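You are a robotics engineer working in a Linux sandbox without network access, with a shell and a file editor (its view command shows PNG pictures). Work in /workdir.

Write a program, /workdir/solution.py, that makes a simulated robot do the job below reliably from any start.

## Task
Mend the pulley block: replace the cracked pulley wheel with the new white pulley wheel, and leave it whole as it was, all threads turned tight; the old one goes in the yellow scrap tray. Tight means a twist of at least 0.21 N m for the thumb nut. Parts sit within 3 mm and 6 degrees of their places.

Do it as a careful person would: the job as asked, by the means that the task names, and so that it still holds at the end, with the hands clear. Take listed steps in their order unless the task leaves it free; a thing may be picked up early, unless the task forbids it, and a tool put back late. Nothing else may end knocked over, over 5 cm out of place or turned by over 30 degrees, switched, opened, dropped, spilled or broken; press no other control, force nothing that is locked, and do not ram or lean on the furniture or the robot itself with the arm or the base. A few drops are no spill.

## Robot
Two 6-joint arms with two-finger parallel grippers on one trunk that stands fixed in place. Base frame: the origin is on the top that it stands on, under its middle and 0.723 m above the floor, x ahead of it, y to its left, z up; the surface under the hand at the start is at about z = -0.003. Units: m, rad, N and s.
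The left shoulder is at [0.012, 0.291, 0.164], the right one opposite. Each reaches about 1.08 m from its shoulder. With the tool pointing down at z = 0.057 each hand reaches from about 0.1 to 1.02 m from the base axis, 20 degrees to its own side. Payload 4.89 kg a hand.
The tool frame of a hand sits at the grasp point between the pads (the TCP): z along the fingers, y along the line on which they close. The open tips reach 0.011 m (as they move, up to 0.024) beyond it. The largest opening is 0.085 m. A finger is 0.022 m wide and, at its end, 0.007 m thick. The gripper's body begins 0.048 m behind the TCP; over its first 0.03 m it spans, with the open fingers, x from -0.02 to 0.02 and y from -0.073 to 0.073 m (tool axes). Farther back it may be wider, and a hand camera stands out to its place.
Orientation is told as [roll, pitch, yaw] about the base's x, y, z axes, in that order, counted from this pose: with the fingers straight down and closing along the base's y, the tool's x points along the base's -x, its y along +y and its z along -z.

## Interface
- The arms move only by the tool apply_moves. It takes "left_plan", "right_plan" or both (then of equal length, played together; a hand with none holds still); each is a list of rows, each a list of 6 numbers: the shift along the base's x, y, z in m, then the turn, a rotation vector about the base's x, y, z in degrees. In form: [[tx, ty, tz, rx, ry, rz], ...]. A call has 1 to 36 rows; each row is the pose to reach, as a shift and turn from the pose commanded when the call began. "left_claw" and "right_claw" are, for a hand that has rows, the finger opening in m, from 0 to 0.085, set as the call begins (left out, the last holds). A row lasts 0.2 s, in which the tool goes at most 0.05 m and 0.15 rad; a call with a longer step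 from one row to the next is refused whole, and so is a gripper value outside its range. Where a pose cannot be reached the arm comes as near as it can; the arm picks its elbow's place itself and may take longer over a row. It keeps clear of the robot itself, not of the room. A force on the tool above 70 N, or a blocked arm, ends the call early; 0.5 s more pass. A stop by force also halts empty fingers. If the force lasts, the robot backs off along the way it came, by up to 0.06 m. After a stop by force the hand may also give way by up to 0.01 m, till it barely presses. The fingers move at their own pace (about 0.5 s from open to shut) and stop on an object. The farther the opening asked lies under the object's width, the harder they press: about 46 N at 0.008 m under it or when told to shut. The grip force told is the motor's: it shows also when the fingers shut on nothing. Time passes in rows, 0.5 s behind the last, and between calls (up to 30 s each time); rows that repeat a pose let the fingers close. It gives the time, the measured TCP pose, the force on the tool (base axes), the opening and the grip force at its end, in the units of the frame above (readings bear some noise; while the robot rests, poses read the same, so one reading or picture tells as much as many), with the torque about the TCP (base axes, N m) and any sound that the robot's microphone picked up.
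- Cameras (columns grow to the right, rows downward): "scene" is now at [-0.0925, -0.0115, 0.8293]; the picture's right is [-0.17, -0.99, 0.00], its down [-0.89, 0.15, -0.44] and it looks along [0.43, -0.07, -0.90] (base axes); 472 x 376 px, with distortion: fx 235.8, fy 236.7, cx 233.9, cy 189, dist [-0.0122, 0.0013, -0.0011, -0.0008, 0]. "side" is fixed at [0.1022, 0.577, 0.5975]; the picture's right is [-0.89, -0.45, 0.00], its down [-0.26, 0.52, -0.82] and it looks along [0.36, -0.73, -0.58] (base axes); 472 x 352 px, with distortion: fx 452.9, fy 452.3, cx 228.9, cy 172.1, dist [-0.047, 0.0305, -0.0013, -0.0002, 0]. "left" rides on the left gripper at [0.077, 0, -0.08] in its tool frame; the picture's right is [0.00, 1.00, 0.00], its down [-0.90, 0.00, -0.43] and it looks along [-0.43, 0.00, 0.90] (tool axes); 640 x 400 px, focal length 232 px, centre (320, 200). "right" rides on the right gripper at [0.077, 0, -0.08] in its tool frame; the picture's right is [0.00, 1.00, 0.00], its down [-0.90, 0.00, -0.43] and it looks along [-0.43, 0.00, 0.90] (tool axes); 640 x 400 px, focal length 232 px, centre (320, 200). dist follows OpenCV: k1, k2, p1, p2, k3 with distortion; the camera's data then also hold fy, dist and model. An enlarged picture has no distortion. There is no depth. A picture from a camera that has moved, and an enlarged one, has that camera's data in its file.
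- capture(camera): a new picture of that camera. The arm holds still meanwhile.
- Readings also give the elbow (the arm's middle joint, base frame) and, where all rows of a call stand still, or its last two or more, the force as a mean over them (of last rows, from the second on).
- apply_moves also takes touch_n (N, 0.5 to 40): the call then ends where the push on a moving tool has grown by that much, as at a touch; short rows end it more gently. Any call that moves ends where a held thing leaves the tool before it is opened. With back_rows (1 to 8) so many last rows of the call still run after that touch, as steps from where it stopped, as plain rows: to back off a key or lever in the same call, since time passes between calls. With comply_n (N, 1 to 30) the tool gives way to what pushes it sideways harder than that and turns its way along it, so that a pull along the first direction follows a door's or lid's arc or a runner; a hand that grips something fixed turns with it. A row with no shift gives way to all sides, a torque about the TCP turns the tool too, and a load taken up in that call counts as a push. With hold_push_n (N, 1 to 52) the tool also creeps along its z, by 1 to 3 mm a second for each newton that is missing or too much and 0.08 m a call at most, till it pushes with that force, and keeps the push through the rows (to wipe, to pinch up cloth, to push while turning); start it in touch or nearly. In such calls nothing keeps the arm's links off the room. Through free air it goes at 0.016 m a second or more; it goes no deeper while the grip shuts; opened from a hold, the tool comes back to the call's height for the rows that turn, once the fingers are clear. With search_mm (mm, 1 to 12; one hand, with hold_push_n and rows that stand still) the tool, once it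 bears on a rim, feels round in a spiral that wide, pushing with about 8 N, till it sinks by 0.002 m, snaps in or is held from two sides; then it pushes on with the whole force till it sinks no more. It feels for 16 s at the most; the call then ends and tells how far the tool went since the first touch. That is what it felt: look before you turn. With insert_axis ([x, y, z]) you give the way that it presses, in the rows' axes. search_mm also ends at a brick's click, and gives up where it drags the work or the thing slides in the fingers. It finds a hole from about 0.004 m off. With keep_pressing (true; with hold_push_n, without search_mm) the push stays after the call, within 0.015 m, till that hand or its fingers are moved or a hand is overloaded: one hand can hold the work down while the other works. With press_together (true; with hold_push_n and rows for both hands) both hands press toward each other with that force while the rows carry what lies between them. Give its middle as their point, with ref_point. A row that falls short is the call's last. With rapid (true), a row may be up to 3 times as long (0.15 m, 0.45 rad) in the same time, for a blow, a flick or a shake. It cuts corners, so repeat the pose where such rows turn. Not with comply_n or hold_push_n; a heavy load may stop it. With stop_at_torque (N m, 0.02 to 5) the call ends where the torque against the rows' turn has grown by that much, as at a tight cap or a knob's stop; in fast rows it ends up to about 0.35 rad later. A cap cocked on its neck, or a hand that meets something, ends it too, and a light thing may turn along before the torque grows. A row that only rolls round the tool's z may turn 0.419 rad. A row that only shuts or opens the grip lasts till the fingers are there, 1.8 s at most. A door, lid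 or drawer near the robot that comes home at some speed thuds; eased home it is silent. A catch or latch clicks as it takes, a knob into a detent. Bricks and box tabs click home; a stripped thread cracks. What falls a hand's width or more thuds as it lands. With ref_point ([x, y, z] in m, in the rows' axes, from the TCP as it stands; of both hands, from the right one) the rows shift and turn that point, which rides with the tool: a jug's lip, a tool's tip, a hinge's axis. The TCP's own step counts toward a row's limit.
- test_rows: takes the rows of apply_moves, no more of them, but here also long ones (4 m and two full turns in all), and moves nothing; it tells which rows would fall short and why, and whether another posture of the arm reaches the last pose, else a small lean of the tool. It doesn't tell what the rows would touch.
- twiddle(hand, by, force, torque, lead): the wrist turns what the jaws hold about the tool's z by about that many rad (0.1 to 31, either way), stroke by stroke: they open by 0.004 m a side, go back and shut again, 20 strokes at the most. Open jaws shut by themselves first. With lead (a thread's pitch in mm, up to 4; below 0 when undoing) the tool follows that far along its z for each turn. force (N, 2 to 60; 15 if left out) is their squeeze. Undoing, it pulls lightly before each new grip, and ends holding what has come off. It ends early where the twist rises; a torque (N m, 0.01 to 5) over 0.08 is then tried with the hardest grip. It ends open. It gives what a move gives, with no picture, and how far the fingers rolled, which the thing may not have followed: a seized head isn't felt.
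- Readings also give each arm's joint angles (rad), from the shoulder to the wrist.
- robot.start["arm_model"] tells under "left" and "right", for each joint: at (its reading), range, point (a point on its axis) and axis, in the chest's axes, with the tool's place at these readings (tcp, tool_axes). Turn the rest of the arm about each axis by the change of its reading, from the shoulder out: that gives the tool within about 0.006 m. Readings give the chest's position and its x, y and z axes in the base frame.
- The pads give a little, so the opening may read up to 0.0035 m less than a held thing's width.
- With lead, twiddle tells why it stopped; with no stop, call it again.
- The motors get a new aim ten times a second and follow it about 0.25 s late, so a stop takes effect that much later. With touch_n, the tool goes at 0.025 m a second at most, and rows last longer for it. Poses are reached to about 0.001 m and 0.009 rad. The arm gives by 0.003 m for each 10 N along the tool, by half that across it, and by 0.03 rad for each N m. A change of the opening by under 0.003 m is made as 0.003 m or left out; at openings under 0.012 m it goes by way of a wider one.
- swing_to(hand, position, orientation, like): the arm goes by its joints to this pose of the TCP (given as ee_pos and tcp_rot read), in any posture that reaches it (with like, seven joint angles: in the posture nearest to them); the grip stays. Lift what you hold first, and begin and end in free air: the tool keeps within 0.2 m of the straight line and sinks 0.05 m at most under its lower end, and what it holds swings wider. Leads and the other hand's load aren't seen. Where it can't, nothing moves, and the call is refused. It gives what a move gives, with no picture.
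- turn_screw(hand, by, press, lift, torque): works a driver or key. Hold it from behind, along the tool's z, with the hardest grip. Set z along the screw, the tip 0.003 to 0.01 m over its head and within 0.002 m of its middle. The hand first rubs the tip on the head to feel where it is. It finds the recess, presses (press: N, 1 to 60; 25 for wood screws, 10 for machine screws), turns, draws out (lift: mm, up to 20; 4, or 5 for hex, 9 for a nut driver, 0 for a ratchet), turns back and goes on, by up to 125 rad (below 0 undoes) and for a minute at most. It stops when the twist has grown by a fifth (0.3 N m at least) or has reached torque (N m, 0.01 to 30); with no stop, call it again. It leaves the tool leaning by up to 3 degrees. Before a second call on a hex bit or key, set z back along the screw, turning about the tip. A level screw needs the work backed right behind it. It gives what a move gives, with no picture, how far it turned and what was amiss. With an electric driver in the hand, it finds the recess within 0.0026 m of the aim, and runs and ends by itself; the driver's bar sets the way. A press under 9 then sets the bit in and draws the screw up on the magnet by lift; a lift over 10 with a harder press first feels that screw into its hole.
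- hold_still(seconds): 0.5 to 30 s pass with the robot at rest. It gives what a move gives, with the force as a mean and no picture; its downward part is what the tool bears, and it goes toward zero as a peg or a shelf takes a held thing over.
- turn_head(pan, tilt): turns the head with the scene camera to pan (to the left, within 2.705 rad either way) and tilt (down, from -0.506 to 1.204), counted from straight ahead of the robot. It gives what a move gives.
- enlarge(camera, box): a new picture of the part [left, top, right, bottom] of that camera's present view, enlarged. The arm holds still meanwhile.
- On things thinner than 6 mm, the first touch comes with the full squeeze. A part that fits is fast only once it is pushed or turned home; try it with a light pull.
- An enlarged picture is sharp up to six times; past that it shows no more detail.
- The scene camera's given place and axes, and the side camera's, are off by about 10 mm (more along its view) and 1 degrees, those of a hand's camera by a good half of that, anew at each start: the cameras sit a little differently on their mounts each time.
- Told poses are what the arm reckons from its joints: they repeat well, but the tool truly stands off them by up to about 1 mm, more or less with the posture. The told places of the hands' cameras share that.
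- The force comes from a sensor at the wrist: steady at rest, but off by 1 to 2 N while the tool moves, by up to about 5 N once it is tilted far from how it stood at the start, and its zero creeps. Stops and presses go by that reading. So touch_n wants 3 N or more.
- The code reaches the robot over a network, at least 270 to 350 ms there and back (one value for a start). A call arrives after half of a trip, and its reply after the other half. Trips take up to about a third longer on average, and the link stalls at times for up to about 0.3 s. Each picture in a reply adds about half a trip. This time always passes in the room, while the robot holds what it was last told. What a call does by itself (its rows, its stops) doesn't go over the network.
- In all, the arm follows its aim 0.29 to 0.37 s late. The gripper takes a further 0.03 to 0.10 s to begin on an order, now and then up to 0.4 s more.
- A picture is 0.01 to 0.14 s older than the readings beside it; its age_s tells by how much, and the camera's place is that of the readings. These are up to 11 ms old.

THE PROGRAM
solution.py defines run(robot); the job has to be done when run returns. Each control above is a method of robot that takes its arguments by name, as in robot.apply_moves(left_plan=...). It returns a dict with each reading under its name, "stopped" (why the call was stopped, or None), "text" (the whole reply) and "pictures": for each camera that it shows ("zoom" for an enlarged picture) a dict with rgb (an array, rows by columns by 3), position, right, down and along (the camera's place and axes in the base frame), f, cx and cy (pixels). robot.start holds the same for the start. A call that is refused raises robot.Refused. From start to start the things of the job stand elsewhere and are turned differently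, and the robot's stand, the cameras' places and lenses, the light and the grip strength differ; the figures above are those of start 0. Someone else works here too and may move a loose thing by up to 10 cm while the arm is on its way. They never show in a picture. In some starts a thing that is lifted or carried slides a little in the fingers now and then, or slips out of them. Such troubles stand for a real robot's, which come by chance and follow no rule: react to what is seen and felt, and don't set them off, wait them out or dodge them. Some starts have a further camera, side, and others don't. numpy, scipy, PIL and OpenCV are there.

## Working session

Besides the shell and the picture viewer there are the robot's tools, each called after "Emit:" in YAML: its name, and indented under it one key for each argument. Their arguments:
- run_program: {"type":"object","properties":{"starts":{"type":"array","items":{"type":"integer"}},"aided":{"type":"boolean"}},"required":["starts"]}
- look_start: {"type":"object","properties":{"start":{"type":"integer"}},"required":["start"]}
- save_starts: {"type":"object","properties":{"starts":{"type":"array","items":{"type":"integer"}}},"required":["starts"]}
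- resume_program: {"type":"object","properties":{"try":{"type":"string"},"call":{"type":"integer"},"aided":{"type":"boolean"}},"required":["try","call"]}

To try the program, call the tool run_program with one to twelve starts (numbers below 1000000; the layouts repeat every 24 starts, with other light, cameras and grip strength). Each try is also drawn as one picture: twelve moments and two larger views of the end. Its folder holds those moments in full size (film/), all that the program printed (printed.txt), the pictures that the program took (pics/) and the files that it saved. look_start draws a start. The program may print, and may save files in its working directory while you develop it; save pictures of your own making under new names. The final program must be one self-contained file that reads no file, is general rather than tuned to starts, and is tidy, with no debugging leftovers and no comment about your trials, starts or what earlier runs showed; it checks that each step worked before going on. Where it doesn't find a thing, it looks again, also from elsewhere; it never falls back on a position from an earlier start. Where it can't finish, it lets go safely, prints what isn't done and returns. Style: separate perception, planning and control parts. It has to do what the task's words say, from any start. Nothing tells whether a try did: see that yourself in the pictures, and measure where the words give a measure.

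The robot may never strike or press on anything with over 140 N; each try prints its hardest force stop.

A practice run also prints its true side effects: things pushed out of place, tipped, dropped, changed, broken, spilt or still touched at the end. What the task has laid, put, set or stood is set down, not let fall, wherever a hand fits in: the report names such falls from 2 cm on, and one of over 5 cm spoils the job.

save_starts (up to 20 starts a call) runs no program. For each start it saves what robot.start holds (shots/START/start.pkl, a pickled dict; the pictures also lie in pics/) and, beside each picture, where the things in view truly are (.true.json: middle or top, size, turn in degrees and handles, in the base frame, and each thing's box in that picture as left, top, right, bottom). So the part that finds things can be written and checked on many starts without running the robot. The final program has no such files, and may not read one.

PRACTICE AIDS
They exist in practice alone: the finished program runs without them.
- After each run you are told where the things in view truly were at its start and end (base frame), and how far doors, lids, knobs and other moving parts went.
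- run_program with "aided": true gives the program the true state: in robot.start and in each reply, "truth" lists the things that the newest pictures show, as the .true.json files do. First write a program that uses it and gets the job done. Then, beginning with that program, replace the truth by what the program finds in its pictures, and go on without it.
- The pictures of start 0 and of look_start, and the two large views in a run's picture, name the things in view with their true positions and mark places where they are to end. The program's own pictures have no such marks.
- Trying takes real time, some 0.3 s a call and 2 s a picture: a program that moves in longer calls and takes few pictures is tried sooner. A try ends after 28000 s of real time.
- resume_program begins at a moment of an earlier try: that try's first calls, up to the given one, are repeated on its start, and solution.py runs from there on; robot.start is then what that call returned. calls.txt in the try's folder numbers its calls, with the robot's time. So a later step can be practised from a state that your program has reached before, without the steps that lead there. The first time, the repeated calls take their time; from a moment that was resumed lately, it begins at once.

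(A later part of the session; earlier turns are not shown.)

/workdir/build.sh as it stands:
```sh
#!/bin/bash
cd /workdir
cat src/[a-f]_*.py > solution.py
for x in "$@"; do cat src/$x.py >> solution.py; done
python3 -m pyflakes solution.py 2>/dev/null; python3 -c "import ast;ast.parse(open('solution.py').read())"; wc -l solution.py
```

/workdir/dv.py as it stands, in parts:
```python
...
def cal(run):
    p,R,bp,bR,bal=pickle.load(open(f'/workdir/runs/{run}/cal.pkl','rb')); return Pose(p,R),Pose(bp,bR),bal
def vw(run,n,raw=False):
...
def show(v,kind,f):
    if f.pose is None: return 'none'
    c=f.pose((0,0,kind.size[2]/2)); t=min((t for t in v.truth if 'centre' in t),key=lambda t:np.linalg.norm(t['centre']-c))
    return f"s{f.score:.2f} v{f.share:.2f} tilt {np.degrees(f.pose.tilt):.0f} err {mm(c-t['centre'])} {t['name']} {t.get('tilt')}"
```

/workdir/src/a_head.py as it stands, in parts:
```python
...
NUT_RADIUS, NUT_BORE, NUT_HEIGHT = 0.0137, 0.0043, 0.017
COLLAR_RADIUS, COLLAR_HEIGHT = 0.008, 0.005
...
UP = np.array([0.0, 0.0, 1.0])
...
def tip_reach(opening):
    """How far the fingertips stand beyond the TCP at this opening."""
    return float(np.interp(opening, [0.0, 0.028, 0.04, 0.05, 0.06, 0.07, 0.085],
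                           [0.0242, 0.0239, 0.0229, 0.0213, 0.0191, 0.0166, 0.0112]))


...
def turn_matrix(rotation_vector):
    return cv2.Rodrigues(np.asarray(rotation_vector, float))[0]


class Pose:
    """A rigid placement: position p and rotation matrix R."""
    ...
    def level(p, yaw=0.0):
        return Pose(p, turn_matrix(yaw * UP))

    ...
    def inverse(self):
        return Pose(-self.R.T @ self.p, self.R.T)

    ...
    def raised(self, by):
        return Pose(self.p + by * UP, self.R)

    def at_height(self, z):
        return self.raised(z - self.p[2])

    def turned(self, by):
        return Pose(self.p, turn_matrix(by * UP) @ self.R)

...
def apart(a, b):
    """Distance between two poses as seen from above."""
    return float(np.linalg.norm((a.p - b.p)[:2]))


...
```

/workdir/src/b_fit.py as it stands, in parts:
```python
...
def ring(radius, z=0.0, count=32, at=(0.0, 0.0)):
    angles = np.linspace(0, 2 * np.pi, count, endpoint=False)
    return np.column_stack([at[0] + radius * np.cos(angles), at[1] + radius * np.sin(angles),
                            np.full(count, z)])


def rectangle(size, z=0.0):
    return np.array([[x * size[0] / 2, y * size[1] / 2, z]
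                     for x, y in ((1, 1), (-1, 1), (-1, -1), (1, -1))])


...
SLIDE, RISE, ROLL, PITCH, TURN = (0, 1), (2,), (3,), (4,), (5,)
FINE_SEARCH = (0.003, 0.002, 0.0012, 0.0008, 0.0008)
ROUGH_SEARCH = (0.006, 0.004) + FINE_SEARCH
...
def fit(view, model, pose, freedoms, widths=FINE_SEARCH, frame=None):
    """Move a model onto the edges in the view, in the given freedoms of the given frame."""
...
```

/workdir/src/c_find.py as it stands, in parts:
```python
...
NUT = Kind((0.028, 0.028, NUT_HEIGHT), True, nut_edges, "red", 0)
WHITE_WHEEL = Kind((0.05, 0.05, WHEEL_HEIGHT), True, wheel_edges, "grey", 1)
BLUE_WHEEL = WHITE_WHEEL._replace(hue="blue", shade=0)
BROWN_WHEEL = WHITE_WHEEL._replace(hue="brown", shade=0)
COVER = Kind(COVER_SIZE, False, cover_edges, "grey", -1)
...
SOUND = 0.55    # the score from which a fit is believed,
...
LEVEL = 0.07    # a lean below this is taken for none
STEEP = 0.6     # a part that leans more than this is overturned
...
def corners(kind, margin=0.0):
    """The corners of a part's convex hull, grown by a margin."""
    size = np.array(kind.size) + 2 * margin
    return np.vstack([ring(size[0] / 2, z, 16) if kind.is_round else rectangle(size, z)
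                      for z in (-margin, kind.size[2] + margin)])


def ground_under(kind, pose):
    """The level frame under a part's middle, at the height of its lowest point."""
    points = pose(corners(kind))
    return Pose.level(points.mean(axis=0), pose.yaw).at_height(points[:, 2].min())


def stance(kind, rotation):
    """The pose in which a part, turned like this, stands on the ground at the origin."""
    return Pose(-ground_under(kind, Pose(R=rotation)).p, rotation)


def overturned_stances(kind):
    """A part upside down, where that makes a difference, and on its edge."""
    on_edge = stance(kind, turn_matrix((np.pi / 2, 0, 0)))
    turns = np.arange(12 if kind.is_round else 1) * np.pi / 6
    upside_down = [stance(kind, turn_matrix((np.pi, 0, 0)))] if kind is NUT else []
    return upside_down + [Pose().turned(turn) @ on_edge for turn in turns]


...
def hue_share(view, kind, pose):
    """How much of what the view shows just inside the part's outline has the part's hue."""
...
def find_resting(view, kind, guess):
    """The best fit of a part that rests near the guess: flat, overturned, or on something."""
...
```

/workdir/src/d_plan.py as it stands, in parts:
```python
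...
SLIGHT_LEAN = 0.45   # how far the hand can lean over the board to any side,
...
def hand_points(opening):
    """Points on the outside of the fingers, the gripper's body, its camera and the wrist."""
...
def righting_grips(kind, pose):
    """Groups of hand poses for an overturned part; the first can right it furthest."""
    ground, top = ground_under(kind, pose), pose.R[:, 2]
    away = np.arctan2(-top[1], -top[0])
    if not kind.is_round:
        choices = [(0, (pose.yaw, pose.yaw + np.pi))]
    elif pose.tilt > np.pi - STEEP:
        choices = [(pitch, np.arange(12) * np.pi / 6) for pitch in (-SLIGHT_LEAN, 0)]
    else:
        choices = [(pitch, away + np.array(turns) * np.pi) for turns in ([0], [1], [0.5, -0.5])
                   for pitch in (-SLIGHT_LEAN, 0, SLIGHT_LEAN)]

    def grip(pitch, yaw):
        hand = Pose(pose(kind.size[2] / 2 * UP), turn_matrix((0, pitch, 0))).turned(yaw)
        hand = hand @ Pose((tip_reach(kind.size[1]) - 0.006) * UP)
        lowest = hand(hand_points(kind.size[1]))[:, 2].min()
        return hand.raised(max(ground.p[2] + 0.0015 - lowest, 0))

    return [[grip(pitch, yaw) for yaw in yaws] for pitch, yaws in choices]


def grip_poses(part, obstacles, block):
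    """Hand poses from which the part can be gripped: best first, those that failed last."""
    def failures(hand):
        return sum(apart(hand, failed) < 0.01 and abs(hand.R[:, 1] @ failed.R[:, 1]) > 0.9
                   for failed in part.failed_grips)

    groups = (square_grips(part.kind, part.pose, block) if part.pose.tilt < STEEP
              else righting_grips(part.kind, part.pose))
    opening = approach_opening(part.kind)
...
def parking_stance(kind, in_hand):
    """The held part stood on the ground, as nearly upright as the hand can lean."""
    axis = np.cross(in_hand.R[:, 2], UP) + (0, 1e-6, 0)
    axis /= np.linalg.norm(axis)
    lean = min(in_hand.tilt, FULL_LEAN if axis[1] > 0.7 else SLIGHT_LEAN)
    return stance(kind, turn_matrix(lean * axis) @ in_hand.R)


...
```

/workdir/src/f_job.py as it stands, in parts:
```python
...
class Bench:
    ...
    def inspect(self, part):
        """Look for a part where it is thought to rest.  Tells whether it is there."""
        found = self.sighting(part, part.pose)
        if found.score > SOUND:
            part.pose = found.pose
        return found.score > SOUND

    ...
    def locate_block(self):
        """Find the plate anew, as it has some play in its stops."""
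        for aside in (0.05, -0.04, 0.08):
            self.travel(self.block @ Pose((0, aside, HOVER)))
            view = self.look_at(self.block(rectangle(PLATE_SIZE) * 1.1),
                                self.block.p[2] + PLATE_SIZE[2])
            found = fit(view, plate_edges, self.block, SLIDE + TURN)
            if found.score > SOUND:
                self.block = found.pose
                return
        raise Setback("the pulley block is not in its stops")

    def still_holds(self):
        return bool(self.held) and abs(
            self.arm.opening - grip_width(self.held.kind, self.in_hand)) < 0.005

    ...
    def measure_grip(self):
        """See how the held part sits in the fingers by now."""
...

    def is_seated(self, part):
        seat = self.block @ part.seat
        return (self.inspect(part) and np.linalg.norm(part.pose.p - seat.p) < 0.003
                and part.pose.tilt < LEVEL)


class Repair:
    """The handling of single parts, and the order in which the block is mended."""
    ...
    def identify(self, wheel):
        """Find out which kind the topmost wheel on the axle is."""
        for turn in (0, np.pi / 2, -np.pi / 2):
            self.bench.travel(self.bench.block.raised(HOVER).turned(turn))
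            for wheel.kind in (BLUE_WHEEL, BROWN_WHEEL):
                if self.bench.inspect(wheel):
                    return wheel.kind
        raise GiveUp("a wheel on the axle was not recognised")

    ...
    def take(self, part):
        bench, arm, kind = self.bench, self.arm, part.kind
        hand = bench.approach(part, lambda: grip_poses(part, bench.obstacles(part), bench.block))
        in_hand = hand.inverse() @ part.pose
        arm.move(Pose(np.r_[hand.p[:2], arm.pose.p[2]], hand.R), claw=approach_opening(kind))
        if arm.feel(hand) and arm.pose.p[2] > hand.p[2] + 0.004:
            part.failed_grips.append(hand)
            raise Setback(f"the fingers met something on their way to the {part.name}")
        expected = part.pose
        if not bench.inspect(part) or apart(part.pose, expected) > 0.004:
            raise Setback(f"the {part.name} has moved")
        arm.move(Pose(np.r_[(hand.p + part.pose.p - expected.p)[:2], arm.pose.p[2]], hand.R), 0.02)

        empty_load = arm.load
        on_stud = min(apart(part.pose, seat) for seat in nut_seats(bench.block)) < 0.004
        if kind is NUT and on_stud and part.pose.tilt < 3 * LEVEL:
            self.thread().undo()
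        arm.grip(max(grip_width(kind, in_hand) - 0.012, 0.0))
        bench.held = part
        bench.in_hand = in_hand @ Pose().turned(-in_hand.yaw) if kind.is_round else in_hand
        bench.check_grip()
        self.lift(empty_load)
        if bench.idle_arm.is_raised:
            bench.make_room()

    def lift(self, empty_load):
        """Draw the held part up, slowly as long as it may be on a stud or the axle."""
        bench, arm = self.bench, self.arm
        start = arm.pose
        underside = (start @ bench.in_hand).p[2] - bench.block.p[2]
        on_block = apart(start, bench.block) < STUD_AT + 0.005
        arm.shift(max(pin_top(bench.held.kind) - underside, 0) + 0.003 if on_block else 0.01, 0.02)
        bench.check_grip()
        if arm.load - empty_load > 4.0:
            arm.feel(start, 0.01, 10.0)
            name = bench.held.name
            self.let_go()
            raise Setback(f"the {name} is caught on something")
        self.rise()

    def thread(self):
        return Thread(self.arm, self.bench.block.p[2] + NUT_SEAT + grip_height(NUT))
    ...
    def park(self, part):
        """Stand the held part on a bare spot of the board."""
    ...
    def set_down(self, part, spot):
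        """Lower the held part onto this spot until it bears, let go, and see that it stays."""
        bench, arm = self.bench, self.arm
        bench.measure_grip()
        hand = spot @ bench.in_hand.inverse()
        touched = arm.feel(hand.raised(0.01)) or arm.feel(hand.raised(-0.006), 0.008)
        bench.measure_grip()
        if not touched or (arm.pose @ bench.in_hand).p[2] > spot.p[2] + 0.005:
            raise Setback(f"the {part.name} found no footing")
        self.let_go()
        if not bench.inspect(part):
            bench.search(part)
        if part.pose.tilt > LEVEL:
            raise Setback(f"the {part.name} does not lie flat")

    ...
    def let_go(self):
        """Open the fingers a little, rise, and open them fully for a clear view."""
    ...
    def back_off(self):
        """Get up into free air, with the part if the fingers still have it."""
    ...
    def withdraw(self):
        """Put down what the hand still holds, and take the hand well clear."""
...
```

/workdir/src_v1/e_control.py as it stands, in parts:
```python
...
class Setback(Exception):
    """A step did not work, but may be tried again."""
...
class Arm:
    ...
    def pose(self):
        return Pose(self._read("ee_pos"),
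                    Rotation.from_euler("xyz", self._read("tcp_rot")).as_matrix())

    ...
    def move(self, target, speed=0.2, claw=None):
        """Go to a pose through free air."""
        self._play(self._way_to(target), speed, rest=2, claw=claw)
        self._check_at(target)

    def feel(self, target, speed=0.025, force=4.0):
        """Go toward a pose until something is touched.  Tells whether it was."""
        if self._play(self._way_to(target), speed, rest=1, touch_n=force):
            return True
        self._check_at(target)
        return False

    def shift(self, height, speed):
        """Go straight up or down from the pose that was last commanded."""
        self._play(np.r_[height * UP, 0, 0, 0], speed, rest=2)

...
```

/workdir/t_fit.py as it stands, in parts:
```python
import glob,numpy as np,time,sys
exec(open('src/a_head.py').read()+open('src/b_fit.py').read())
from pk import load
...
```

```bash
cd /workdir && cp -r src src_v2 && python3 - <<'EOF'
import re
def sub(f,a,b):
    s=open(f).read(); assert s.count(a)==1,(f,a,s.count(a)); open(f,'w').write(s.replace(a,b))

sub('src/c_find.py','''    """A part upside down, where that makes a difference, and on its edge."""
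    on_edge = stance(kind, turn_matrix((np.pi / 2, 0, 0)))
    turns = np.arange(12 if kind.is_round else 1) * np.pi / 6
    upside_down = [stance(kind, turn_matrix((np.pi, 0, 0)))] if kind is NUT else []
    return upside_down + [Pose().turned(turn) @ on_edge for turn in turns]
''','''    """A part on its edge; a nut also upside down, or propped on its knob and collar."""
    def all_round(lean, count):
        leaning = stance(kind, turn_matrix((lean, 0, 0)))
        return [Pose().turned(2 * np.pi * step / count) @ leaning for step in range(count)]

    stances = all_round(np.pi / 2, 12 if kind.is_round else 1)
    if kind is NUT:
        propped = np.arctan2(COLLAR_HEIGHT, NUT_RADIUS - COLLAR_RADIUS)
        stances = all_round(np.pi, 1) + stances + all_round(propped, 12)
    return stances
''')

sub('src/d_plan.py','''    ground, top = ground_under(kind, pose), pose.R[:, 2]
    away = np.arctan2(-top[1], -top[0])
    if not kind.is_round:
        choices = [(0, (pose.yaw, pose.yaw + np.pi))]
    elif pose.tilt > np.pi - STEEP:
        choices = [(pitch, np.arange(12) * np.pi / 6) for pitch in (-SLIGHT_LEAN, 0)]
    else:
        choices = [(pitch, away + np.array(turns) * np.pi) for turns in ([0], [1], [0.5, -0.5])
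                   for pitch in (-SLIGHT_LEAN, 0, SLIGHT_LEAN)]

    def grip(pitch, yaw):
        hand = Pose(pose(kind.size[2] / 2 * UP), turn_matrix((0, pitch, 0))).turned(yaw)
        hand = hand @ Pose((tip_reach(kind.size[1]) - 0.006) * UP)
        lowest = hand(hand_points(kind.size[1]))[:, 2].min()
        return hand.raised(max(ground.p[2] + 0.0015 - lowest, 0))

    return [[grip(pitch, yaw) for yaw in yaws] for pitch, yaws in choices]
''','''    def grip(pitch, yaw):
        hand = Pose(pose(kind.size[2] / 2 * UP), turn_matrix((0, pitch, 0))).turned(yaw)
        hand = hand @ Pose((tip_reach(kind.size[1]) - 0.006) * UP)
        lowest = hand(hand_points(kind.size[1]))[:, 2].min()
        return hand.raised(max(ground_under(kind, pose).p[2] + 0.0015 - lowest, 0))

    def lean_left(hands):
        in_hand = hands[0].inverse() @ pose
        return max(parking_stance(kind, in_hand).tilt, STEEP / 2) + abs(in_hand.R[1, 2])

    if not kind.is_round:
        return [[grip(0, pose.yaw), grip(0, pose.yaw + np.pi)]]
    yaws = np.arctan2(pose.R[1, 2], pose.R[0, 2]) + np.arange(12) * np.pi / 6
    sides = [yaws] if pose.tilt > np.pi - STEEP else yaws[::3, None]
    return sorted(([grip(pitch, yaw) for yaw in side]
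                   for pitch in (0, -SLIGHT_LEAN, SLIGHT_LEAN) for side in sides), key=lean_left)
''')

sub('src/f_job.py','''    def is_seated(self, part):
        seat = self.block @ part.seat
        return (self.inspect(part) and np.linalg.norm(part.pose.p - seat.p) < 0.003
                and part.pose.tilt < LEVEL)
''','''    def check_seated(self, part):
        """Make sure that a part is on its studs or its axle, and no higher than its seat."""
        seat = part.pose = self.block @ part.seat
        if not (self.inspect(part) and apart(part.pose, seat) < 0.007
                and part.pose.p[2] < seat.p[2] + 0.004 and part.pose.tilt < 2 * LEVEL):
            raise Setback(f"the {part.name} is not on its seat")
        part.pose = seat
''')
sub('src/f_job.py','''        self.let_go()
        part.pose = seat
        if not bench.is_seated(part):
            raise Setback(f"the {part.name} is not on its seat")
''','''        self.let_go()
        bench.check_seated(part)
''')
sub('src/f_job.py','''            found = fit(view, plate_edges, self.block, SLIDE + TURN)
            if found.score > SOUND:
                self.block = found.pose
                return
''','''            for widths in (FINE_SEARCH, ROUGH_SEARCH):
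                found = fit(view, plate_edges, self.block, SLIDE + TURN, widths)
                if found.score > SOUND:
                    self.block = found.pose
                    return
''')
sub('src/f_job.py','''        expected = part.pose
        if not bench.inspect(part) or apart(part.pose, expected) > 0.004:
            raise Setback(f"the {part.name} has moved")
        arm.move(Pose(np.r_[(hand.p + part.pose.p - expected.p)[:2], arm.pose.p[2]], hand.R), 0.02)
''','''        expected = ground_under(kind, part.pose)
        seen = ground_under(kind, part.pose) if bench.inspect(part) else None
        if not seen or apart(seen, expected) > 0.004:
            raise Setback(f"the {part.name} has moved")
        arm.move(Pose(np.r_[(hand.p + seen.p - expected.p)[:2], arm.pose.p[2]], hand.R), 0.02)
''')
sub('src/f_job.py','''        touched = arm.feel(hand.raised(0.01)) or arm.feel(hand.raised(-0.006), 0.008)
        bench.measure_grip()
        if not touched or (arm.pose @ bench.in_hand).p[2] > spot.p[2] + 0.005:
''','''        doubt = 0.005 if spot.tilt < STEEP else 0.015
        touched = arm.feel(hand.raised(0.01)) or arm.feel(hand.raised(-doubt - 0.001), 0.008)
        bench.measure_grip()
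        if not touched or (arm.pose @ bench.in_hand).p[2] > spot.p[2] + doubt:
''')
EOF
grep -n "def withdraw" -A 25 src/f_job.py
```

```text
478:    def withdraw(self):
479-        """Put down what the hand still holds, and take the hand well clear."""
480-        bench = self.bench
481-        if bench.block:
482-            self.back_off()
483-            if bench.held:
484-                self.park(bench.held)
485-            self.arm.shift(0.12, 0.2)
486-
487-
488-def run(robot):
489-    repair = Repair(robot)
490-    try:
491-        repair.run()
492-        print("The pulley block is mended.")
493-    except (Setback, GiveUp, robot.Refused) as reason:
494-        print(f"Stopped, because {reason}. Not done: {', '.join(repair.to_do)}.")
495-    try:
496-        repair.withdraw()
497-    except (Setback, GiveUp, robot.Refused) as reason:
498-        print(f"The hand could not be taken clear, because {reason}.")
```

```bash
cd /workdir && python3 - <<'EOF'
def sub(f,a,b):
    s=open(f).read(); assert s.count(a)==1,(f,a,s.count(a)); open(f,'w').write(s.replace(a,b))
s=open('src/f_job.py').read()
s=s[:s.index('    def withdraw(self):')]+'''    def withdraw(self):
        """Put down what the hand still holds, and take the hand well clear."""
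        bench, arm = self.bench, self.arm
        if bench.block:
            self.back_off()
            try:
                if bench.held:
                    self.park(bench.held)
            except (Setback, GiveUp):
                if bench.still_holds():
                    arm.feel(arm.pose.at_height(bench.block.p[2]))
                self.let_go()
            arm.shift(0.12, 0.2)


def run(robot):
    repair = Repair(robot)
    try:
        repair.run()
        print("The pulley block is mended.")
    except (Setback, GiveUp, robot.Refused) as reason:
        print(f"Stopped, because {reason}. Not done: {', '.join(repair.to_do)}.")
    finally:
        try:
            repair.withdraw()
        except (Setback, robot.Refused) as reason:
            print(f"The hand could not be taken clear, because {reason}.")
'''
open('src/f_job.py','w').write(s)
sub('src/f_job.py','''            for wheel.kind in (BLUE_WHEEL, BROWN_WHEEL):
                if self.bench.inspect(wheel):
                    return wheel.kind
''','''            for kind in (BLUE_WHEEL, BROWN_WHEEL):
                wheel.kind = kind
                if self.bench.inspect(wheel):
                    return kind
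''')
s=open('src/b_fit.py').read(); open('src/b_fit.py','w').write('\n\n'+s.lstrip('\n'))
EOF
cat > t10.py <<'EOF'
from dv import *
run='015_start20'; _,block,_=cal(run)
for n,g in ((433,(.426,.039)),(440,(.426,.045)),(443,(.427,.039)),(462,(.437,-.080)),(469,(.437,-.075)),(472,(.437,-.075)),(479,(.437,-.075)),(482,(.437,-.075)),(492,(.437,-.075))):
    v=vw(run,n); t=time.time(); f=find_resting(v,NUT,Pose.level((*g,block.p[2]))); print(n,show(v,NUT,f), np.round(f.pose.R[:,2],2), round(hue_share(v,NUT,f.pose),2), round(time.time()-t,1))
for kind,tilt in ((NUT,42),(NUT,90),(NUT,180),(WHITE_WHEEL,90),(COVER,90)):
    pose=Pose.level((.4,0,0),.3)@stance(kind,turn_matrix((np.radians(tilt),0,0)))
    print(kind.hue,tilt,[(len(h),round(np.degrees(h[0].tilt)),round(np.degrees(parking_stance(kind,h[0].inverse()@pose).tilt)),round(abs((h[0].inverse()@pose).R[1,2]),1)) for h in righting_grips(kind,pose)])
EOF
python3 t10.py; ./build.sh z_dev
```

```text
433 s1.00 v1.00 tilt 41 err [-0.1 -0.7  4.8] thumb nut 42 [-0.06  0.66  0.75] 1.0 0.3
440 s1.00 v1.00 tilt 42 err [-0.3  0.3  0.2] thumb nut 42 [-0.06  0.66  0.75] 1.0 0.4
443 s0.62 v1.00 tilt 0 err [-0.4  8.7 -2.4] thumb nut 42 [0. 0. 1.] 0.67 0.6
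462 s1.00 v1.00 tilt 42 err [-0.7 -0.5  0.2] thumb nut 42 [ 0.05 -0.66  0.75] 1.0 0.4
469 s0.98 v1.00 tilt 33 err [-0.8 -1.7 -0. ] thumb nut 42 [ 0.07 -0.54  0.84] 1.0 0.5
472 s0.76 v1.00 tilt 80 err [-0.6  1.3  5.6] thumb nut 42 [ 0.06 -0.98  0.17] 1.0 0.7
479 s0.80 v1.00 tilt 41 err [-0.1 -3.7  4.8] thumb nut 42 [ 0.01 -0.66  0.75] 1.0 0.4
482 s0.73 v1.00 tilt 79 err [-0.7  1.   5.4] thumb nut 42 [ 0.08 -0.98  0.18] 1.0 0.7
492 s0.75 v1.00 tilt 81 err [-0.5  0.5  6. ] thumb nut 42 [ 0.06 -0.99  0.16] 0.96 0.7
red 42 [(1, 0, 16, np.float64(0.0)), (1, 26, 0, np.float64(0.0)), (1, 0, 0, np.float64(0.0)), (1, 26, 0, np.float64(0.0)), (1, 26, 16, np.float64(0.0)), (1, 26, 42, np.float64(0.0)), (1, 0, 16, np.float64(0.7)), (1, 0, 16, np.float64(0.7)), (1, 26, 22, np.float64(0.7)), (1, 26, 22, np.float64(0.7)), (1, 26, 22, np.float64(0.7)), (1, 26, 22, np.float64(0.7))]
red 90 [(1, 26, 13, np.float64(0.0)), (1, 26, 38, np.float64(0.0)), (1, 0, 38, np.float64(0.0)), (1, 0, 64, np.float64(0.0)), (1, 26, 64, np.float64(0.0)), (1, 26, 90, np.float64(0.0)), (1, 0, 64, np.float64(1.0)), (1, 0, 64, np.float64(1.0)), (1, 26, 64, np.float64(1.0)), (1, 26, 64, np.float64(1.0)), (1, 26, 64, np.float64(1.0)), (1, 26, 64, np.float64(1.0))]
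red 180 [(12, 26, 103, np.float64(0.0)), (12, 26, 128, np.float64(0.0)), (12, 0, 128, np.float64(0.0))]
grey 90 [(1, 26, 13, np.float64(0.0)), (1, 26, 38, np.float64(0.0)), (1, 0, 38, np.float64(0.0)), (1, 0, 64, np.float64(0.0)), (1, 26, 64, np.float64(0.0)), (1, 26, 90, np.float64(0.0)), (1, 0, 64, np.float64(1.0)), (1, 0, 64, np.float64(1.0)), (1, 26, 64, np.float64(1.0)), (1, 26, 64, np.float64(1.0)), (1, 26, 64, np.float64(1.0)), (1, 26, 64, np.float64(1.0))]
grey 90 [(2, 0, 64, np.float64(1.0))]
1682 solution.py
```

```bash
cd /workdir && python3 - <<'EOF'
def sub(f,a,b):
    s=open(f).read(); assert s.count(a)==1,(f,a,s.count(a)); open(f,'w').write(s.replace(a,b))
sub('src/c_find.py','''    size = np.array(kind.size) + 2 * margin
    return np.vstack([ring(size[0] / 2, z, 16) if kind.is_round else rectangle(size, z)
                      for z in (-margin, kind.size[2] + margin)])
''','''    size, low, high = np.array(kind.size) + 2 * margin, -margin, kind.size[2] + margin
    if kind is NUT:
        return np.vstack([ring(COLLAR_RADIUS + margin, low, 16),
                          ring(size[0] / 2, low + COLLAR_HEIGHT, 16), ring(size[0] / 2, high, 16)])
    return np.vstack([ring(size[0] / 2, z, 16) if kind.is_round else rectangle(size, z)
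                      for z in (low, high)])
''')
EOF
python3 t10.py | head -9; ./build.sh z_dev
```

```text
433 s1.00 v1.00 tilt 41 err [-0.2 -0.2  1. ] thumb nut 42 [-0.06  0.66  0.75] 1.0 0.3
440 s0.98 v1.00 tilt 41 err [-0.5 -0.2  1. ] thumb nut 42 [-0.05  0.66  0.75] 1.0 0.3
443 s0.81 v1.00 tilt 41 err [ 0.1 -1.1  1. ] thumb nut 42 [-0.07  0.66  0.75] 0.58 0.5
462 s0.99 v1.00 tilt 41 err [-0.7  0.1  1. ] thumb nut 42 [ 0.05 -0.66  0.75] 1.0 0.2
469 s1.00 v1.00 tilt 41 err [-0.2 -1.   1. ] thumb nut 42 [ 0.01 -0.66  0.75] 1.0 0.3
472 s0.74 v1.00 tilt 62 err [0.3 5.2 1.1] thumb nut 42 [-0.09 -0.88  0.46] 1.0 0.7
479 s0.99 v1.00 tilt 41 err [-0.7 -1.1  1. ] thumb nut 42 [ 0.06 -0.66  0.75] 1.0 0.2
482 s0.79 v1.00 tilt 62 err [0.3 4.1 1.4] thumb nut 42 [-0.09 -0.88  0.47] 1.0 0.7
492 s0.77 v1.00 tilt 41 err [-0.3 -1.7  1. ] thumb nut 42 [ 0.03 -0.66  0.75] 1.0 0.7
1685 solution.py
```

Emit:
run_program:
  starts: [23,19,24,25,27,28,30,32,33,35,37,38]
  aided: true

```text
start 23: the program ran to its end; ended at 866 s after 461 calls; force stops 0; side effects: none; picture: runs/016_start23/film.png
truly, at the start (base frame, m): pulley wheel middle [0.373, -0.271, 0.014], turned -9.0 degrees; pulley wheel middle [0.33, -0.103, 0.039], turned -87.0 degrees; pulley cover middle [0.33, -0.103, 0.056], turned -87.0 degrees; distance sleeve middle [0.326, -0.041, 0.03], turned -87.0 degrees; thumb nut middle [0.326, -0.041, 0.069], turned -87.0 degrees; thumb nut middle [0.333, -0.165, 0.069], turned -87.0 degrees; cracked pulley wheel middle [0.33, -0.103, 0.019], turned -87.0 degrees; yellow scrap tray top [0.452, 0.04, 0.008], turned -87.0 degrees; orange sock middle [0.584, -0.415, 0.014], its own corners (two of the hem, then the upper outer ends) [[0.504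, -0.46, 0.005], [0.6, -0.439, 0.021], [0.582, -0.426, 0.001], [0.591, -0.37, 0.0]], the middle of its top edge [0.587, -0.362, 0.025], 38% lying open; sock tray middle [0.568, -0.414, 0.008], turned -87.0 degrees; orange sock middle [0.347, -0.456, 0.024], its own corners (two of the hem, then the upper outer ends) [[0.318, -0.507, 0.005], [0.378, -0.417, 0.003], [0.341, -0.398, 0.001], [0.396, -0.419, 0.009]], the middle of its top edge [0.375, -0.488, 0.027], 28% lying open; pulley block leaflet middle [0.669, -0.083, 0.128], turned -87.0 degrees; linen tray middle [0.35, -0.452, 0.008], turned -87.0 degrees; scrap tray middle [0.452, 0.04, 0.017], turned -87.0 degrees; napkin middle [0.582, 0.25, 0.012], its own corners [[0.618, 0.223, 0.0], [0.523, 0.204, -0.004], [0.516, 0.29, 0.039], [0.624, 0.249, -0.004]], 25% lying open; face cloth middle [0.439, 0.249, 0.019], its own corners [[0.463, 0.198, 0.023], [0.405, 0.244, -0.002], [0.43, 0.186, 0.001], [0.544, 0.266, -0.002]], 24% lying open
truly, at the end (base frame, m): pulley wheel middle [0.33, -0.103, 0.019], turned -9.0 degrees; pulley wheel middle [0.33, -0.104, 0.039], turned -87.0 degrees; pulley cover middle [0.33, -0.104, 0.056], turned -87.0 degrees; distance sleeve middle [0.326, -0.041, 0.03], turned -87.0 degrees; distance sleeve middle [0.333, -0.165, 0.03], turned -87.0 degrees; thumb nut middle [0.327, -0.042, 0.069], turned -2.0 degrees; thumb nut middle [0.333, -0.165, 0.069], turned 95.0 degrees; cracked pulley wheel middle [0.452, 0.038, 0.018], turned -86.0 degrees; yellow scrap tray top [0.452, 0.039, 0.008], turned -87.0 degrees; orange sock middle [0.347, -0.456, 0.024], its own corners (two of the hem, then the upper outer ends) [[0.318, -0.507, 0.005], [0.378, -0.417, 0.003], [0.341, -0.398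, 0.001], [0.396, -0.419, 0.009]], the middle of its top edge [0.375, -0.488, 0.027], 28% lying open; pulley plate middle [0.33, -0.103, 0.04], turned -87.0 degrees; orange sock middle [0.584, -0.415, 0.014], its own corners (two of the hem, then the upper outer ends) [[0.504, -0.46, 0.005], [0.6, -0.439, 0.021], [0.582, -0.426, 0.001], [0.591, -0.37, 0.0]], the middle of its top edge [0.587, -0.362, 0.025], 38% lying open; sock tray middle [0.568, -0.414, 0.008], turned -87.0 degrees; pulley block board middle [0.4, -0.099, 0.003], turned -87.0 degrees; linen tray middle [0.35, -0.452, 0.008], turned -87.0 degrees; scrap tray middle [0.452, 0.039, 0.017], turned -87.0 degrees
Trying again: the cover is not in the fingers.
The left thumb nut is tightened to 0.42 N m.
The right thumb nut is tightened to 0.34 N m.
The pulley block is mended.
sim 865.4 real 1232

start 19: the program ran to its end; ended at 359 s after 193 calls; force stops 0; side effects: none; picture: runs/016_start19/film.png
truly, at the start (base frame, m): pulley wheel middle [0.382, -0.076, 0.009], turned -110.0 degrees; pulley wheel middle [0.288, -0.072, 0.034], turned -88.0 degrees; pulley cover middle [0.288, -0.072, 0.051], turned -88.0 degrees; distance sleeve middle [0.285, -0.01, 0.025], turned -88.0 degrees; thumb nut middle [0.285, -0.01, 0.064], turned -88.0 degrees; thumb nut middle [0.29, -0.134, 0.064], turned -88.0 degrees; cracked pulley wheel middle [0.288, -0.072, 0.014], turned -88.0 degrees; yellow scrap tray top [0.412, 0.068, 0.003], turned -88.0 degrees; orange sock middle [0.537, -0.388, 0.009], its own corners (two of the hem, then the upper outer ends) [[0.456, -0.432, 0.0], [0.553, -0.413, 0.016], [0.534, -0.399, -0.004], [0.544, -0.344, -0.005]], the middle of its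 top edge [0.541, -0.336, 0.02], 38% lying open; sock tray middle [0.521, -0.388, 0.003], turned -88.0 degrees; pulley block leaflet middle [0.627, -0.058, 0.123], turned -88.0 degrees; scrap tray middle [0.412, 0.068, 0.012], turned -88.0 degrees; face cloth middle [0.402, 0.278, 0.014], its own corners [[0.426, 0.227, 0.018], [0.369, 0.273, -0.007], [0.392, 0.214, -0.004], [0.508, 0.293, -0.007]], 24% lying open; orange sock middle [0.299, -0.425, 0.019], its own corners (two of the hem, then the upper outer ends) [[0.27, -0.477, 0.0], [0.331, -0.387, -0.002], [0.294, -0.368, -0.004], [0.349, -0.39, 0.004]], the middle of its top edge [0.327, -0.458, 0.022], 28% lying open; pulley block board middle [0.358, -0.069, -0.002], turned -88.0 degrees; napkin middle [0.545, 0.277, 0.007], its own corners [[0.581, 0.249, -0.005], [0.486, 0.232, -0.009], [0.48, 0.318, 0.034], [0.587, 0.275, -0.009]], 25% lying open
truly, at the end (base frame, m): pulley wheel middle [0.382, -0.076, 0.009], turned -110.0 degrees; pulley wheel middle [0.288, -0.072, 0.034], turned -87.0 degrees; pulley cover middle [0.288, -0.072, 0.051], turned -87.0 degrees; distance sleeve middle [0.285, -0.01, 0.025], turned -87.0 degrees; distance sleeve middle [0.291, -0.134, 0.025], turned -87.0 degrees; thumb nut middle [0.404, -0.117, 0.012], turned 27.0 degrees; thumb nut middle [0.291, -0.134, 0.064], turned -87.0 degrees; cracked pulley wheel middle [0.288, -0.072, 0.014], turned -87.0 degrees; yellow scrap tray top [0.412, 0.068, 0.003], turned -88.0 degrees; pulley block board middle [0.358, -0.069, -0.002], turned -88.0 degrees; pulley plate middle [0.288, -0.072, 0.035], turned -87.0 degrees; pulley block leaflet middle [0.627, -0.058, 0.123], turned -88.0 degrees; scrap tray middle [0.412, 0.068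, 0.012], turned -88.0 degrees; orange sock middle [0.537, -0.388, 0.009], its own corners (two of the hem, then the upper outer ends) [[0.456, -0.432, 0.0], [0.553, -0.413, 0.016], [0.534, -0.399, -0.004], [0.544, -0.344, -0.005]], the middle of its top edge [0.541, -0.336, 0.02], 38% lying open; sock tray middle [0.521, -0.388, 0.003], turned -88.0 degrees; orange sock middle [0.299, -0.425, 0.019], its own corners (two of the hem, then the upper outer ends) [[0.27, -0.477, 0.0], [0.331, -0.387, -0.002], [0.294, -0.368, -0.004], [0.349, -0.39, 0.004]], the middle of its top edge [0.327, -0.458, 0.022], 28% lying open
Trying again: the left thumb nut is not in the fingers.
Trying again: the left thumb nut has moved.
Trying again: the left thumb nut has moved.
Trying again: the left thumb nut has moved.
Trying again: the left thumb nut has moved.
Trying again: the left thumb nut has moved.
Trying again: the left thumb nut has moved.
Trying again: the left thumb nut has moved.
Trying again: the left thumb nut has moved.
Stopped, because the left thumb nut has moved. Not done: take the block apart, scrap the cracked wheel, fit the wheels, fit the cover, tighten the thumb nuts, check the scrap tray.
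sim 358.4 real 378

start 24: the program ran to its end; ended at 850 s after 445 calls; force stops 0; side effects: none; picture: runs/016_start24/film.png
truly, at the start (base frame, m): pulley wheel middle [0.226, -0.085, 0.018], turned 133.0 degrees; pulley wheel middle [0.311, -0.055, 0.043], turned -90.0 degrees; pulley cover middle [0.311, -0.055, 0.06], turned -90.0 degrees; distance sleeve middle [0.311, 0.007, 0.034], turned -90.0 degrees; distance sleeve middle [0.311, -0.117, 0.034], turned -90.0 degrees; thumb nut middle [0.311, 0.007, 0.073], turned -90.0 degrees; thumb nut middle [0.311, -0.117, 0.073], turned -90.0 degrees; cracked pulley wheel middle [0.311, -0.055, 0.023], turned -90.0 degrees; yellow scrap tray top [0.441, 0.08, 0.012], turned -90.0 degrees; scrap tray middle [0.441, 0.08, 0.02], turned -90.0 degrees; orange sock middle [0.547, -0.381, 0.018], its own corners (two of the hem, then the upper outer ends) [[0.464, -0.421, 0.008], [0.562, -0.406, 0.025], [0.544, -0.392, 0.004], [0.556, -0.337, 0.004]], the middle of its top edge [0.553, -0.329, 0.029], 38% lying open; pulley block leaflet middle [0.65, -0.054, 0.131], turned -90.0 degrees; sock tray middle [0.531, -0.38, 0.011], turned -90.0 degrees; pulley block board middle [0.381, -0.055, 0.006], turned -90.0 degrees; face cloth middle [0.44, 0.29, 0.023], its own corners [[0.461, 0.238, 0.027], [0.406, 0.287, 0.002], [0.427, 0.227, 0.005], [0.546, 0.301, 0.001]], 24% lying open; pulley plate middle [0.311, -0.055, 0.043], turned -90.0 degrees
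truly, at the end (base frame, m): pulley wheel middle [0.311, -0.055, 0.023], turned -166.0 degrees; pulley wheel middle [0.311, -0.055, 0.043], turned -44.0 degrees; pulley cover middle [0.311, -0.055, 0.06], turned -90.0 degrees; distance sleeve middle [0.311, 0.008, 0.034], turned -90.0 degrees; distance sleeve middle [0.31, -0.117, 0.034], turned -91.0 degrees; thumb nut middle [0.311, 0.007, 0.073], turned -43.0 degrees; thumb nut middle [0.31, -0.117, 0.073], turned 1.0 degrees; cracked pulley wheel middle [0.441, 0.08, 0.022], turned -90.0 degrees; yellow scrap tray top [0.441, 0.08, 0.012], turned -90.0 degrees; orange sock middle [0.547, -0.381, 0.018], its own corners (two of the hem, then the upper outer ends) [[0.464, -0.421, 0.008], [0.562, -0.406, 0.025], [0.544, -0.392, 0.004], [0.556, -0.337, 0.004]], the middle of its top edge [0.553, -0.329, 0.029], 38% lying open; sock tray middle [0.531, -0.38, 0.011], turned -90.0 degrees; pulley plate middle [0.311, -0.055, 0.043], turned -90.0 degrees; orange sock middle [0.308, -0.408, 0.027], its own corners (two of the hem, then the upper outer ends) [[0.276, -0.458, 0.008], [0.341, -0.371, 0.007], [0.305, -0.35, 0.004], [0.359, -0.374, 0.013]], the middle of its top edge [0.334, -0.442, 0.031], 28% lying open; pulley block board middle [0.381, -0.055, 0.006], turned -90.0 degrees; linen tray middle [0.311, -0.405, 0.011], turned -90.0 degrees; scrap tray middle [0.441, 0.08, 0.02], turned -90.0 degrees
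Trying again: the wheel has moved.
The left thumb nut is tightened to 0.35 N m.
The right thumb nut is tightened to 0.35 N m.
The pulley block is mended.
sim 849.8 real 1217

start 25: the program ran to its end; ended at 894 s after 477 calls; force stops 0; side effects: none; picture: runs/016_start25/film.png
truly, at the start (base frame, m): pulley wheel middle [0.382, -0.113, 0.014], turned -70.0 degrees; pulley wheel middle [0.322, 0.06, 0.039], turned -92.0 degrees; pulley cover middle [0.322, 0.06, 0.056], turned -92.0 degrees; distance sleeve middle [0.324, 0.122, 0.03], turned -92.0 degrees; thumb nut middle [0.324, 0.122, 0.07], turned -92.0 degrees; thumb nut middle [0.319, -0.002, 0.07], turned -92.0 degrees; cracked pulley wheel middle [0.322, 0.06, 0.019], turned -92.0 degrees; yellow scrap tray top [0.457, 0.19, 0.008], turned -92.0 degrees; face cloth middle [0.464, 0.4, 0.019], its own corners [[0.484, 0.347, 0.024], [0.43, 0.398, -0.002], [0.449, 0.337, 0.001], [0.57, 0.406, -0.002]], 24% lying open; napkin middle [0.607, 0.387, 0.012], its own corners [[0.64, 0.357, 0.001], [0.543, 0.347, -0.004], [0.545, 0.433, 0.039], [0.648, 0.383, -0.004]], 25% lying open; scrap tray middle [0.457, 0.19, 0.017], turned -92.0 degrees; orange sock middle [0.545, -0.275, 0.014], its own corners (two of the hem, then the upper outer ends) [[0.461, -0.312, 0.005], [0.559, -0.301, 0.021], [0.542, -0.286, 0.001], [0.556, -0.231, 0.001]], the middle of its top edge [0.553, -0.223, 0.025], 38% lying open; sock tray middle [0.529, -0.273, 0.008], turned -92.0 degrees; tea towel middle [0.307, 0.397, 0.014], its own corners [[0.33, 0.442, 0.028], [0.271, 0.422, -0.004], [0.2, 0.335, 0.012], [0.37, 0.311, -0.004]], 22% lying open; pulley block leaflet middle [0.661, 0.047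, 0.128], turned -92.0 degrees; pulley block board middle [0.392, 0.058, 0.003], turned -92.0 degrees
truly, at the end (base frame, m): pulley wheel middle [0.321, 0.062, 0.019], turned -70.0 degrees; pulley wheel middle [0.321, 0.062, 0.039], turned -93.0 degrees; pulley cover middle [0.322, 0.062, 0.056], turned -93.0 degrees; distance sleeve middle [0.324, 0.124, 0.03], turned -93.0 degrees; distance sleeve middle [0.318, 0.0, 0.03], turned -92.0 degrees; thumb nut middle [0.324, 0.124, 0.07], turned -40.0 degrees; thumb nut middle [0.319, 0.0, 0.07], turned -36.0 degrees; cracked pulley wheel middle [0.457, 0.19, 0.018], turned -93.0 degrees; yellow scrap tray top [0.457, 0.191, 0.008], turned -92.0 degrees; pulley plate middle [0.321, 0.062, 0.04], turned -92.0 degrees; pulley block board middle [0.392, 0.058, 0.003], turned -92.0 degrees; orange sock middle [0.545, -0.275, 0.014], its own corners (two of the hem, then the upper outer ends) [[0.461, -0.312, 0.005], [0.559, -0.301, 0.021], [0.542, -0.286, 0.001], [0.556, -0.231, 0.001]], the middle of its top edge [0.553, -0.223, 0.025], 38% lying open; sock tray middle [0.529, -0.273, 0.008], turned -92.0 degrees; orange sock middle [0.305, -0.293, 0.024], its own corners (two of the hem, then the upper outer ends) [[0.272, -0.341, 0.005], [0.34, -0.257, 0.003], [0.304, -0.235, 0.001], [0.357, -0.261, 0.009]], the middle of its top edge [0.33, -0.327, 0.027], 28% lying open; scrap tray middle [0.457, 0.191, 0.017], turned -92.0 degrees; linen tray middle [0.308, -0.29, 0.008], turned -92.0 degrees
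Trying again: the right thumb nut is not in the fingers.
Trying again: the cover has moved.
The left thumb nut is tightened to 0.33 N m.
The right thumb nut is tightened to 0.35 N m.
The pulley block is mended.
sim 893.7 real 1244

start 27: the program ran to its end; ended at 885 s after 472 calls; force stops 0; side effects: none; picture: runs/016_start27/film.png
truly, at the start (base frame, m): pulley wheel middle [0.297, -0.263, 0.009], turned -50.0 degrees; pulley wheel middle [0.299, -0.081, 0.034], turned -95.0 degrees; pulley cover middle [0.299, -0.08, 0.051], turned -95.0 degrees; distance sleeve middle [0.303, -0.019, 0.025], turned -95.0 degrees; thumb nut middle [0.303, -0.019, 0.065], turned -95.0 degrees; thumb nut middle [0.294, -0.142, 0.065], turned -95.0 degrees; cracked pulley wheel middle [0.299, -0.081, 0.014], turned -95.0 degrees; yellow scrap tray top [0.439, 0.044, 0.003], turned -95.0 degrees; orange sock middle [0.508, -0.424, 0.009], its own corners (two of the hem, then the upper outer ends) [[0.422, -0.458, 0.0], [0.521, -0.451, 0.016], [0.504, -0.435, -0.004], [0.521, -0.381, -0.004]], the middle of its top edge [0.518, -0.373, 0.02], 38% lying open; sock tray middle [0.492, -0.422, 0.003], turned -95.0 degrees; pulley block leaflet middle [0.637, -0.107, 0.123], turned -95.0 degrees; orange sock middle [0.268, -0.433, 0.019], its own corners (two of the hem, then the upper outer ends) [[0.232, -0.48, 0.0], [0.304, -0.398, -0.002], [0.269, -0.375, -0.004], [0.321, -0.403, 0.005]], the middle of its top edge [0.291, -0.468, 0.022], 28% lying open; scrap tray middle [0.439, 0.044, 0.012], turned -95.0 degrees; linen tray middle [0.271, -0.429, 0.003], turned -95.0 degrees; napkin middle [0.596, 0.235, 0.007], its own corners [[0.628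, 0.203, -0.004], [0.532, 0.197, -0.009], [0.536, 0.283, 0.034], [0.638, 0.228, -0.009]], 25% lying open; face cloth middle [0.455, 0.253, 0.014], its own corners [[0.472, 0.199, 0.019], [0.421, 0.252, -0.007], [0.437, 0.191, -0.004], [0.561, 0.255, -0.007]], 24% lying open
truly, at the end (base frame, m): pulley wheel middle [0.298, -0.08, 0.014], turned -50.0 degrees; pulley wheel middle [0.298, -0.08, 0.034], turned -108.0 degrees; pulley cover middle [0.298, -0.081, 0.051], turned -95.0 degrees; distance sleeve middle [0.304, -0.018, 0.025], turned -95.0 degrees; distance sleeve middle [0.293, -0.142, 0.025], turned -95.0 degrees; thumb nut middle [0.304, -0.018, 0.065], turned -47.0 degrees; thumb nut middle [0.293, -0.142, 0.065], turned 87.0 degrees; cracked pulley wheel middle [0.438, 0.044, 0.013], turned -95.0 degrees; yellow scrap tray top [0.438, 0.044, 0.003], turned -95.0 degrees; orange sock middle [0.508, -0.424, 0.009], its own corners (two of the hem, then the upper outer ends) [[0.422, -0.458, 0.0], [0.521, -0.451, 0.016], [0.504, -0.435, -0.004], [0.521, -0.381, -0.004]], the middle of its top edge [0.518, -0.373, 0.02], 38% lying open; pulley plate middle [0.298, -0.08, 0.035], turned -95.0 degrees; sock tray middle [0.492, -0.422, 0.003], turned -95.0 degrees; pulley block board middle [0.368, -0.086, -0.002], turned -95.0 degrees; orange sock middle [0.268, -0.433, 0.019], its own corners (two of the hem, then the upper outer ends) [[0.232, -0.48, 0.0], [0.304, -0.398, -0.002], [0.269, -0.375, -0.004], [0.321, -0.403, 0.005]], the middle of its top edge [0.291, -0.468, 0.022], 28% lying open; scrap tray middle [0.438, 0.044, 0.012], turned -95.0 degrees; linen tray middle [0.271, -0.429, 0.003], turned -95.0 degrees
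Trying again: the wheel sits askew in the fingers.
Trying again: the wheel is not in the fingers.
The left thumb nut is tightened to 0.33 N m.
The right thumb nut is tightened to 0.31 N m.
The pulley block is mended.
sim 884.4 real 1265

start 28: the program ran to its end; ended at 1188 s after 657 calls; force stops 0; side effects: wash socks was pushed out of place; block plate was pushed out of place; wash tray was pushed out of place; picture: runs/016_start28/film.png
truly, at the start (base frame, m): pulley wheel middle [0.233, -0.046, 0.017], turned 53.0 degrees; pulley wheel middle [0.319, -0.026, 0.042], turned -88.0 degrees; pulley cover middle [0.319, -0.026, 0.059], turned -88.0 degrees; distance sleeve middle [0.316, 0.036, 0.033], turned -88.0 degrees; thumb nut middle [0.316, 0.036, 0.072], turned -88.0 degrees; thumb nut middle [0.321, -0.087, 0.072], turned -88.0 degrees; cracked pulley wheel middle [0.319, -0.026, 0.022], turned -88.0 degrees; yellow scrap tray top [0.443, 0.114, 0.011], turned -88.0 degrees; scrap tray middle [0.443, 0.114, 0.019], turned -88.0 degrees; pulley block leaflet middle [0.658, -0.012, 0.131], turned -88.0 degrees; orange sock middle [0.568, -0.342, 0.017], its own corners (two of the hem, then the upper outer ends) [[0.486, -0.386, 0.008], [0.583, -0.367, 0.024], [0.565, -0.353, 0.003], [0.575, -0.298, 0.003]], the middle of its top edge [0.572, -0.29, 0.028], 38% lying open; sock tray middle [0.551, -0.342, 0.01], turned -88.0 degrees; napkin middle [0.577, 0.323, 0.015], its own corners [[0.612, 0.295, 0.003], [0.517, 0.278, -0.002], [0.512, 0.364, 0.042], [0.619, 0.321, -0.002]], 25% lying open; face cloth middle [0.434, 0.324, 0.022], its own corners [[0.458, 0.273, 0.026], [0.401, 0.319, 0.001], [0.424, 0.261, 0.004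], [0.54, 0.339, 0.0]], 24% lying open; pulley block board middle [0.389, -0.023, 0.005], turned -88.0 degrees; orange sock middle [0.33, -0.379, 0.026], its own corners (two of the hem, then the upper outer ends) [[0.3, -0.43, 0.008], [0.362, -0.34, 0.006], [0.324, -0.321, 0.004], [0.379, -0.343, 0.012]], the middle of its top edge [0.357, -0.411, 0.03], 28% lying open
truly, at the end (base frame, m): pulley wheel middle [0.307, -0.18, 0.025], turned 84.0 degrees; pulley wheel middle [0.307, -0.179, 0.045], turned -80.0 degrees; pulley cover middle [0.307, -0.179, 0.062], turned -116.0 degrees; distance sleeve middle [0.334, -0.124, 0.034], turned -116.0 degrees; distance sleeve middle [0.279, -0.235, 0.038], turned -116.0 degrees; thumb nut middle [0.334, -0.122, 0.073], turned 16.0 degrees; thumb nut middle [0.393, -0.179, 0.015], turned -110.0 degrees; cracked pulley wheel middle [0.339, -0.024, 0.021], turned -80.0 degrees; yellow scrap tray top [0.34, -0.023, 0.011], turned -88.0 degrees; pulley plate middle [0.307, -0.179, 0.045], turned -116.0 degrees; pulley block board middle [0.283, -0.173, 0.005], turned -87.0 degrees; scrap tray middle [0.34, -0.023, 0.019], turned -88.0 degrees; pulley block leaflet middle [0.658, -0.012, 0.131], turned -88.0 degrees; orange sock middle [0.575, -0.424, 0.016], its own corners (two of the hem, then the upper outer ends) [[0.509, -0.491, 0.008], [0.597, -0.443, 0.024], [0.575, -0.435, 0.003], [0.57, -0.379, 0.003]], the middle of its top edge [0.565, -0.372, 0.027], 38% lying open; sock tray middle [0.559, -0.426, 0.01], turned -71.0 degrees; orange sock middle [0.306, -0.492, 0.026], its own corners (two of the hem, then the upper outer ends) [[0.277, -0.544, 0.008], [0.338, -0.453, 0.006], [0.3, -0.434, 0.004], [0.355, -0.456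, 0.012]], the middle of its top edge [0.334, -0.524, 0.03], 29% lying open
Trying again: the left thumb nut is not in the fingers.
The left thumb nut is tightened to 0.33 N m.
Trying again: the left thumb nut is not on its seat.
Trying again: the left hand did not get to its place.
Trying again: the left hand did not get to its place.
Trying again: the left thumb nut sits askew in the fingers.
Trying again: the left thumb nut is not in the fingers.
Trying again: the pulley block is not in its stops.
Trying again: the pulley block is not in its stops.
Trying again: the pulley block is not in its stops.
Trying again: the pulley block is not in its stops.
Stopped, because the pulley block is not in its stops. Not done: tighten the thumb nuts, check the scrap tray.
sim 1188.0 real 1534

start 30: the program ran to its end; ended at 862 s after 447 calls; force stops 0; side effects: none; picture: runs/016_start30/film.png
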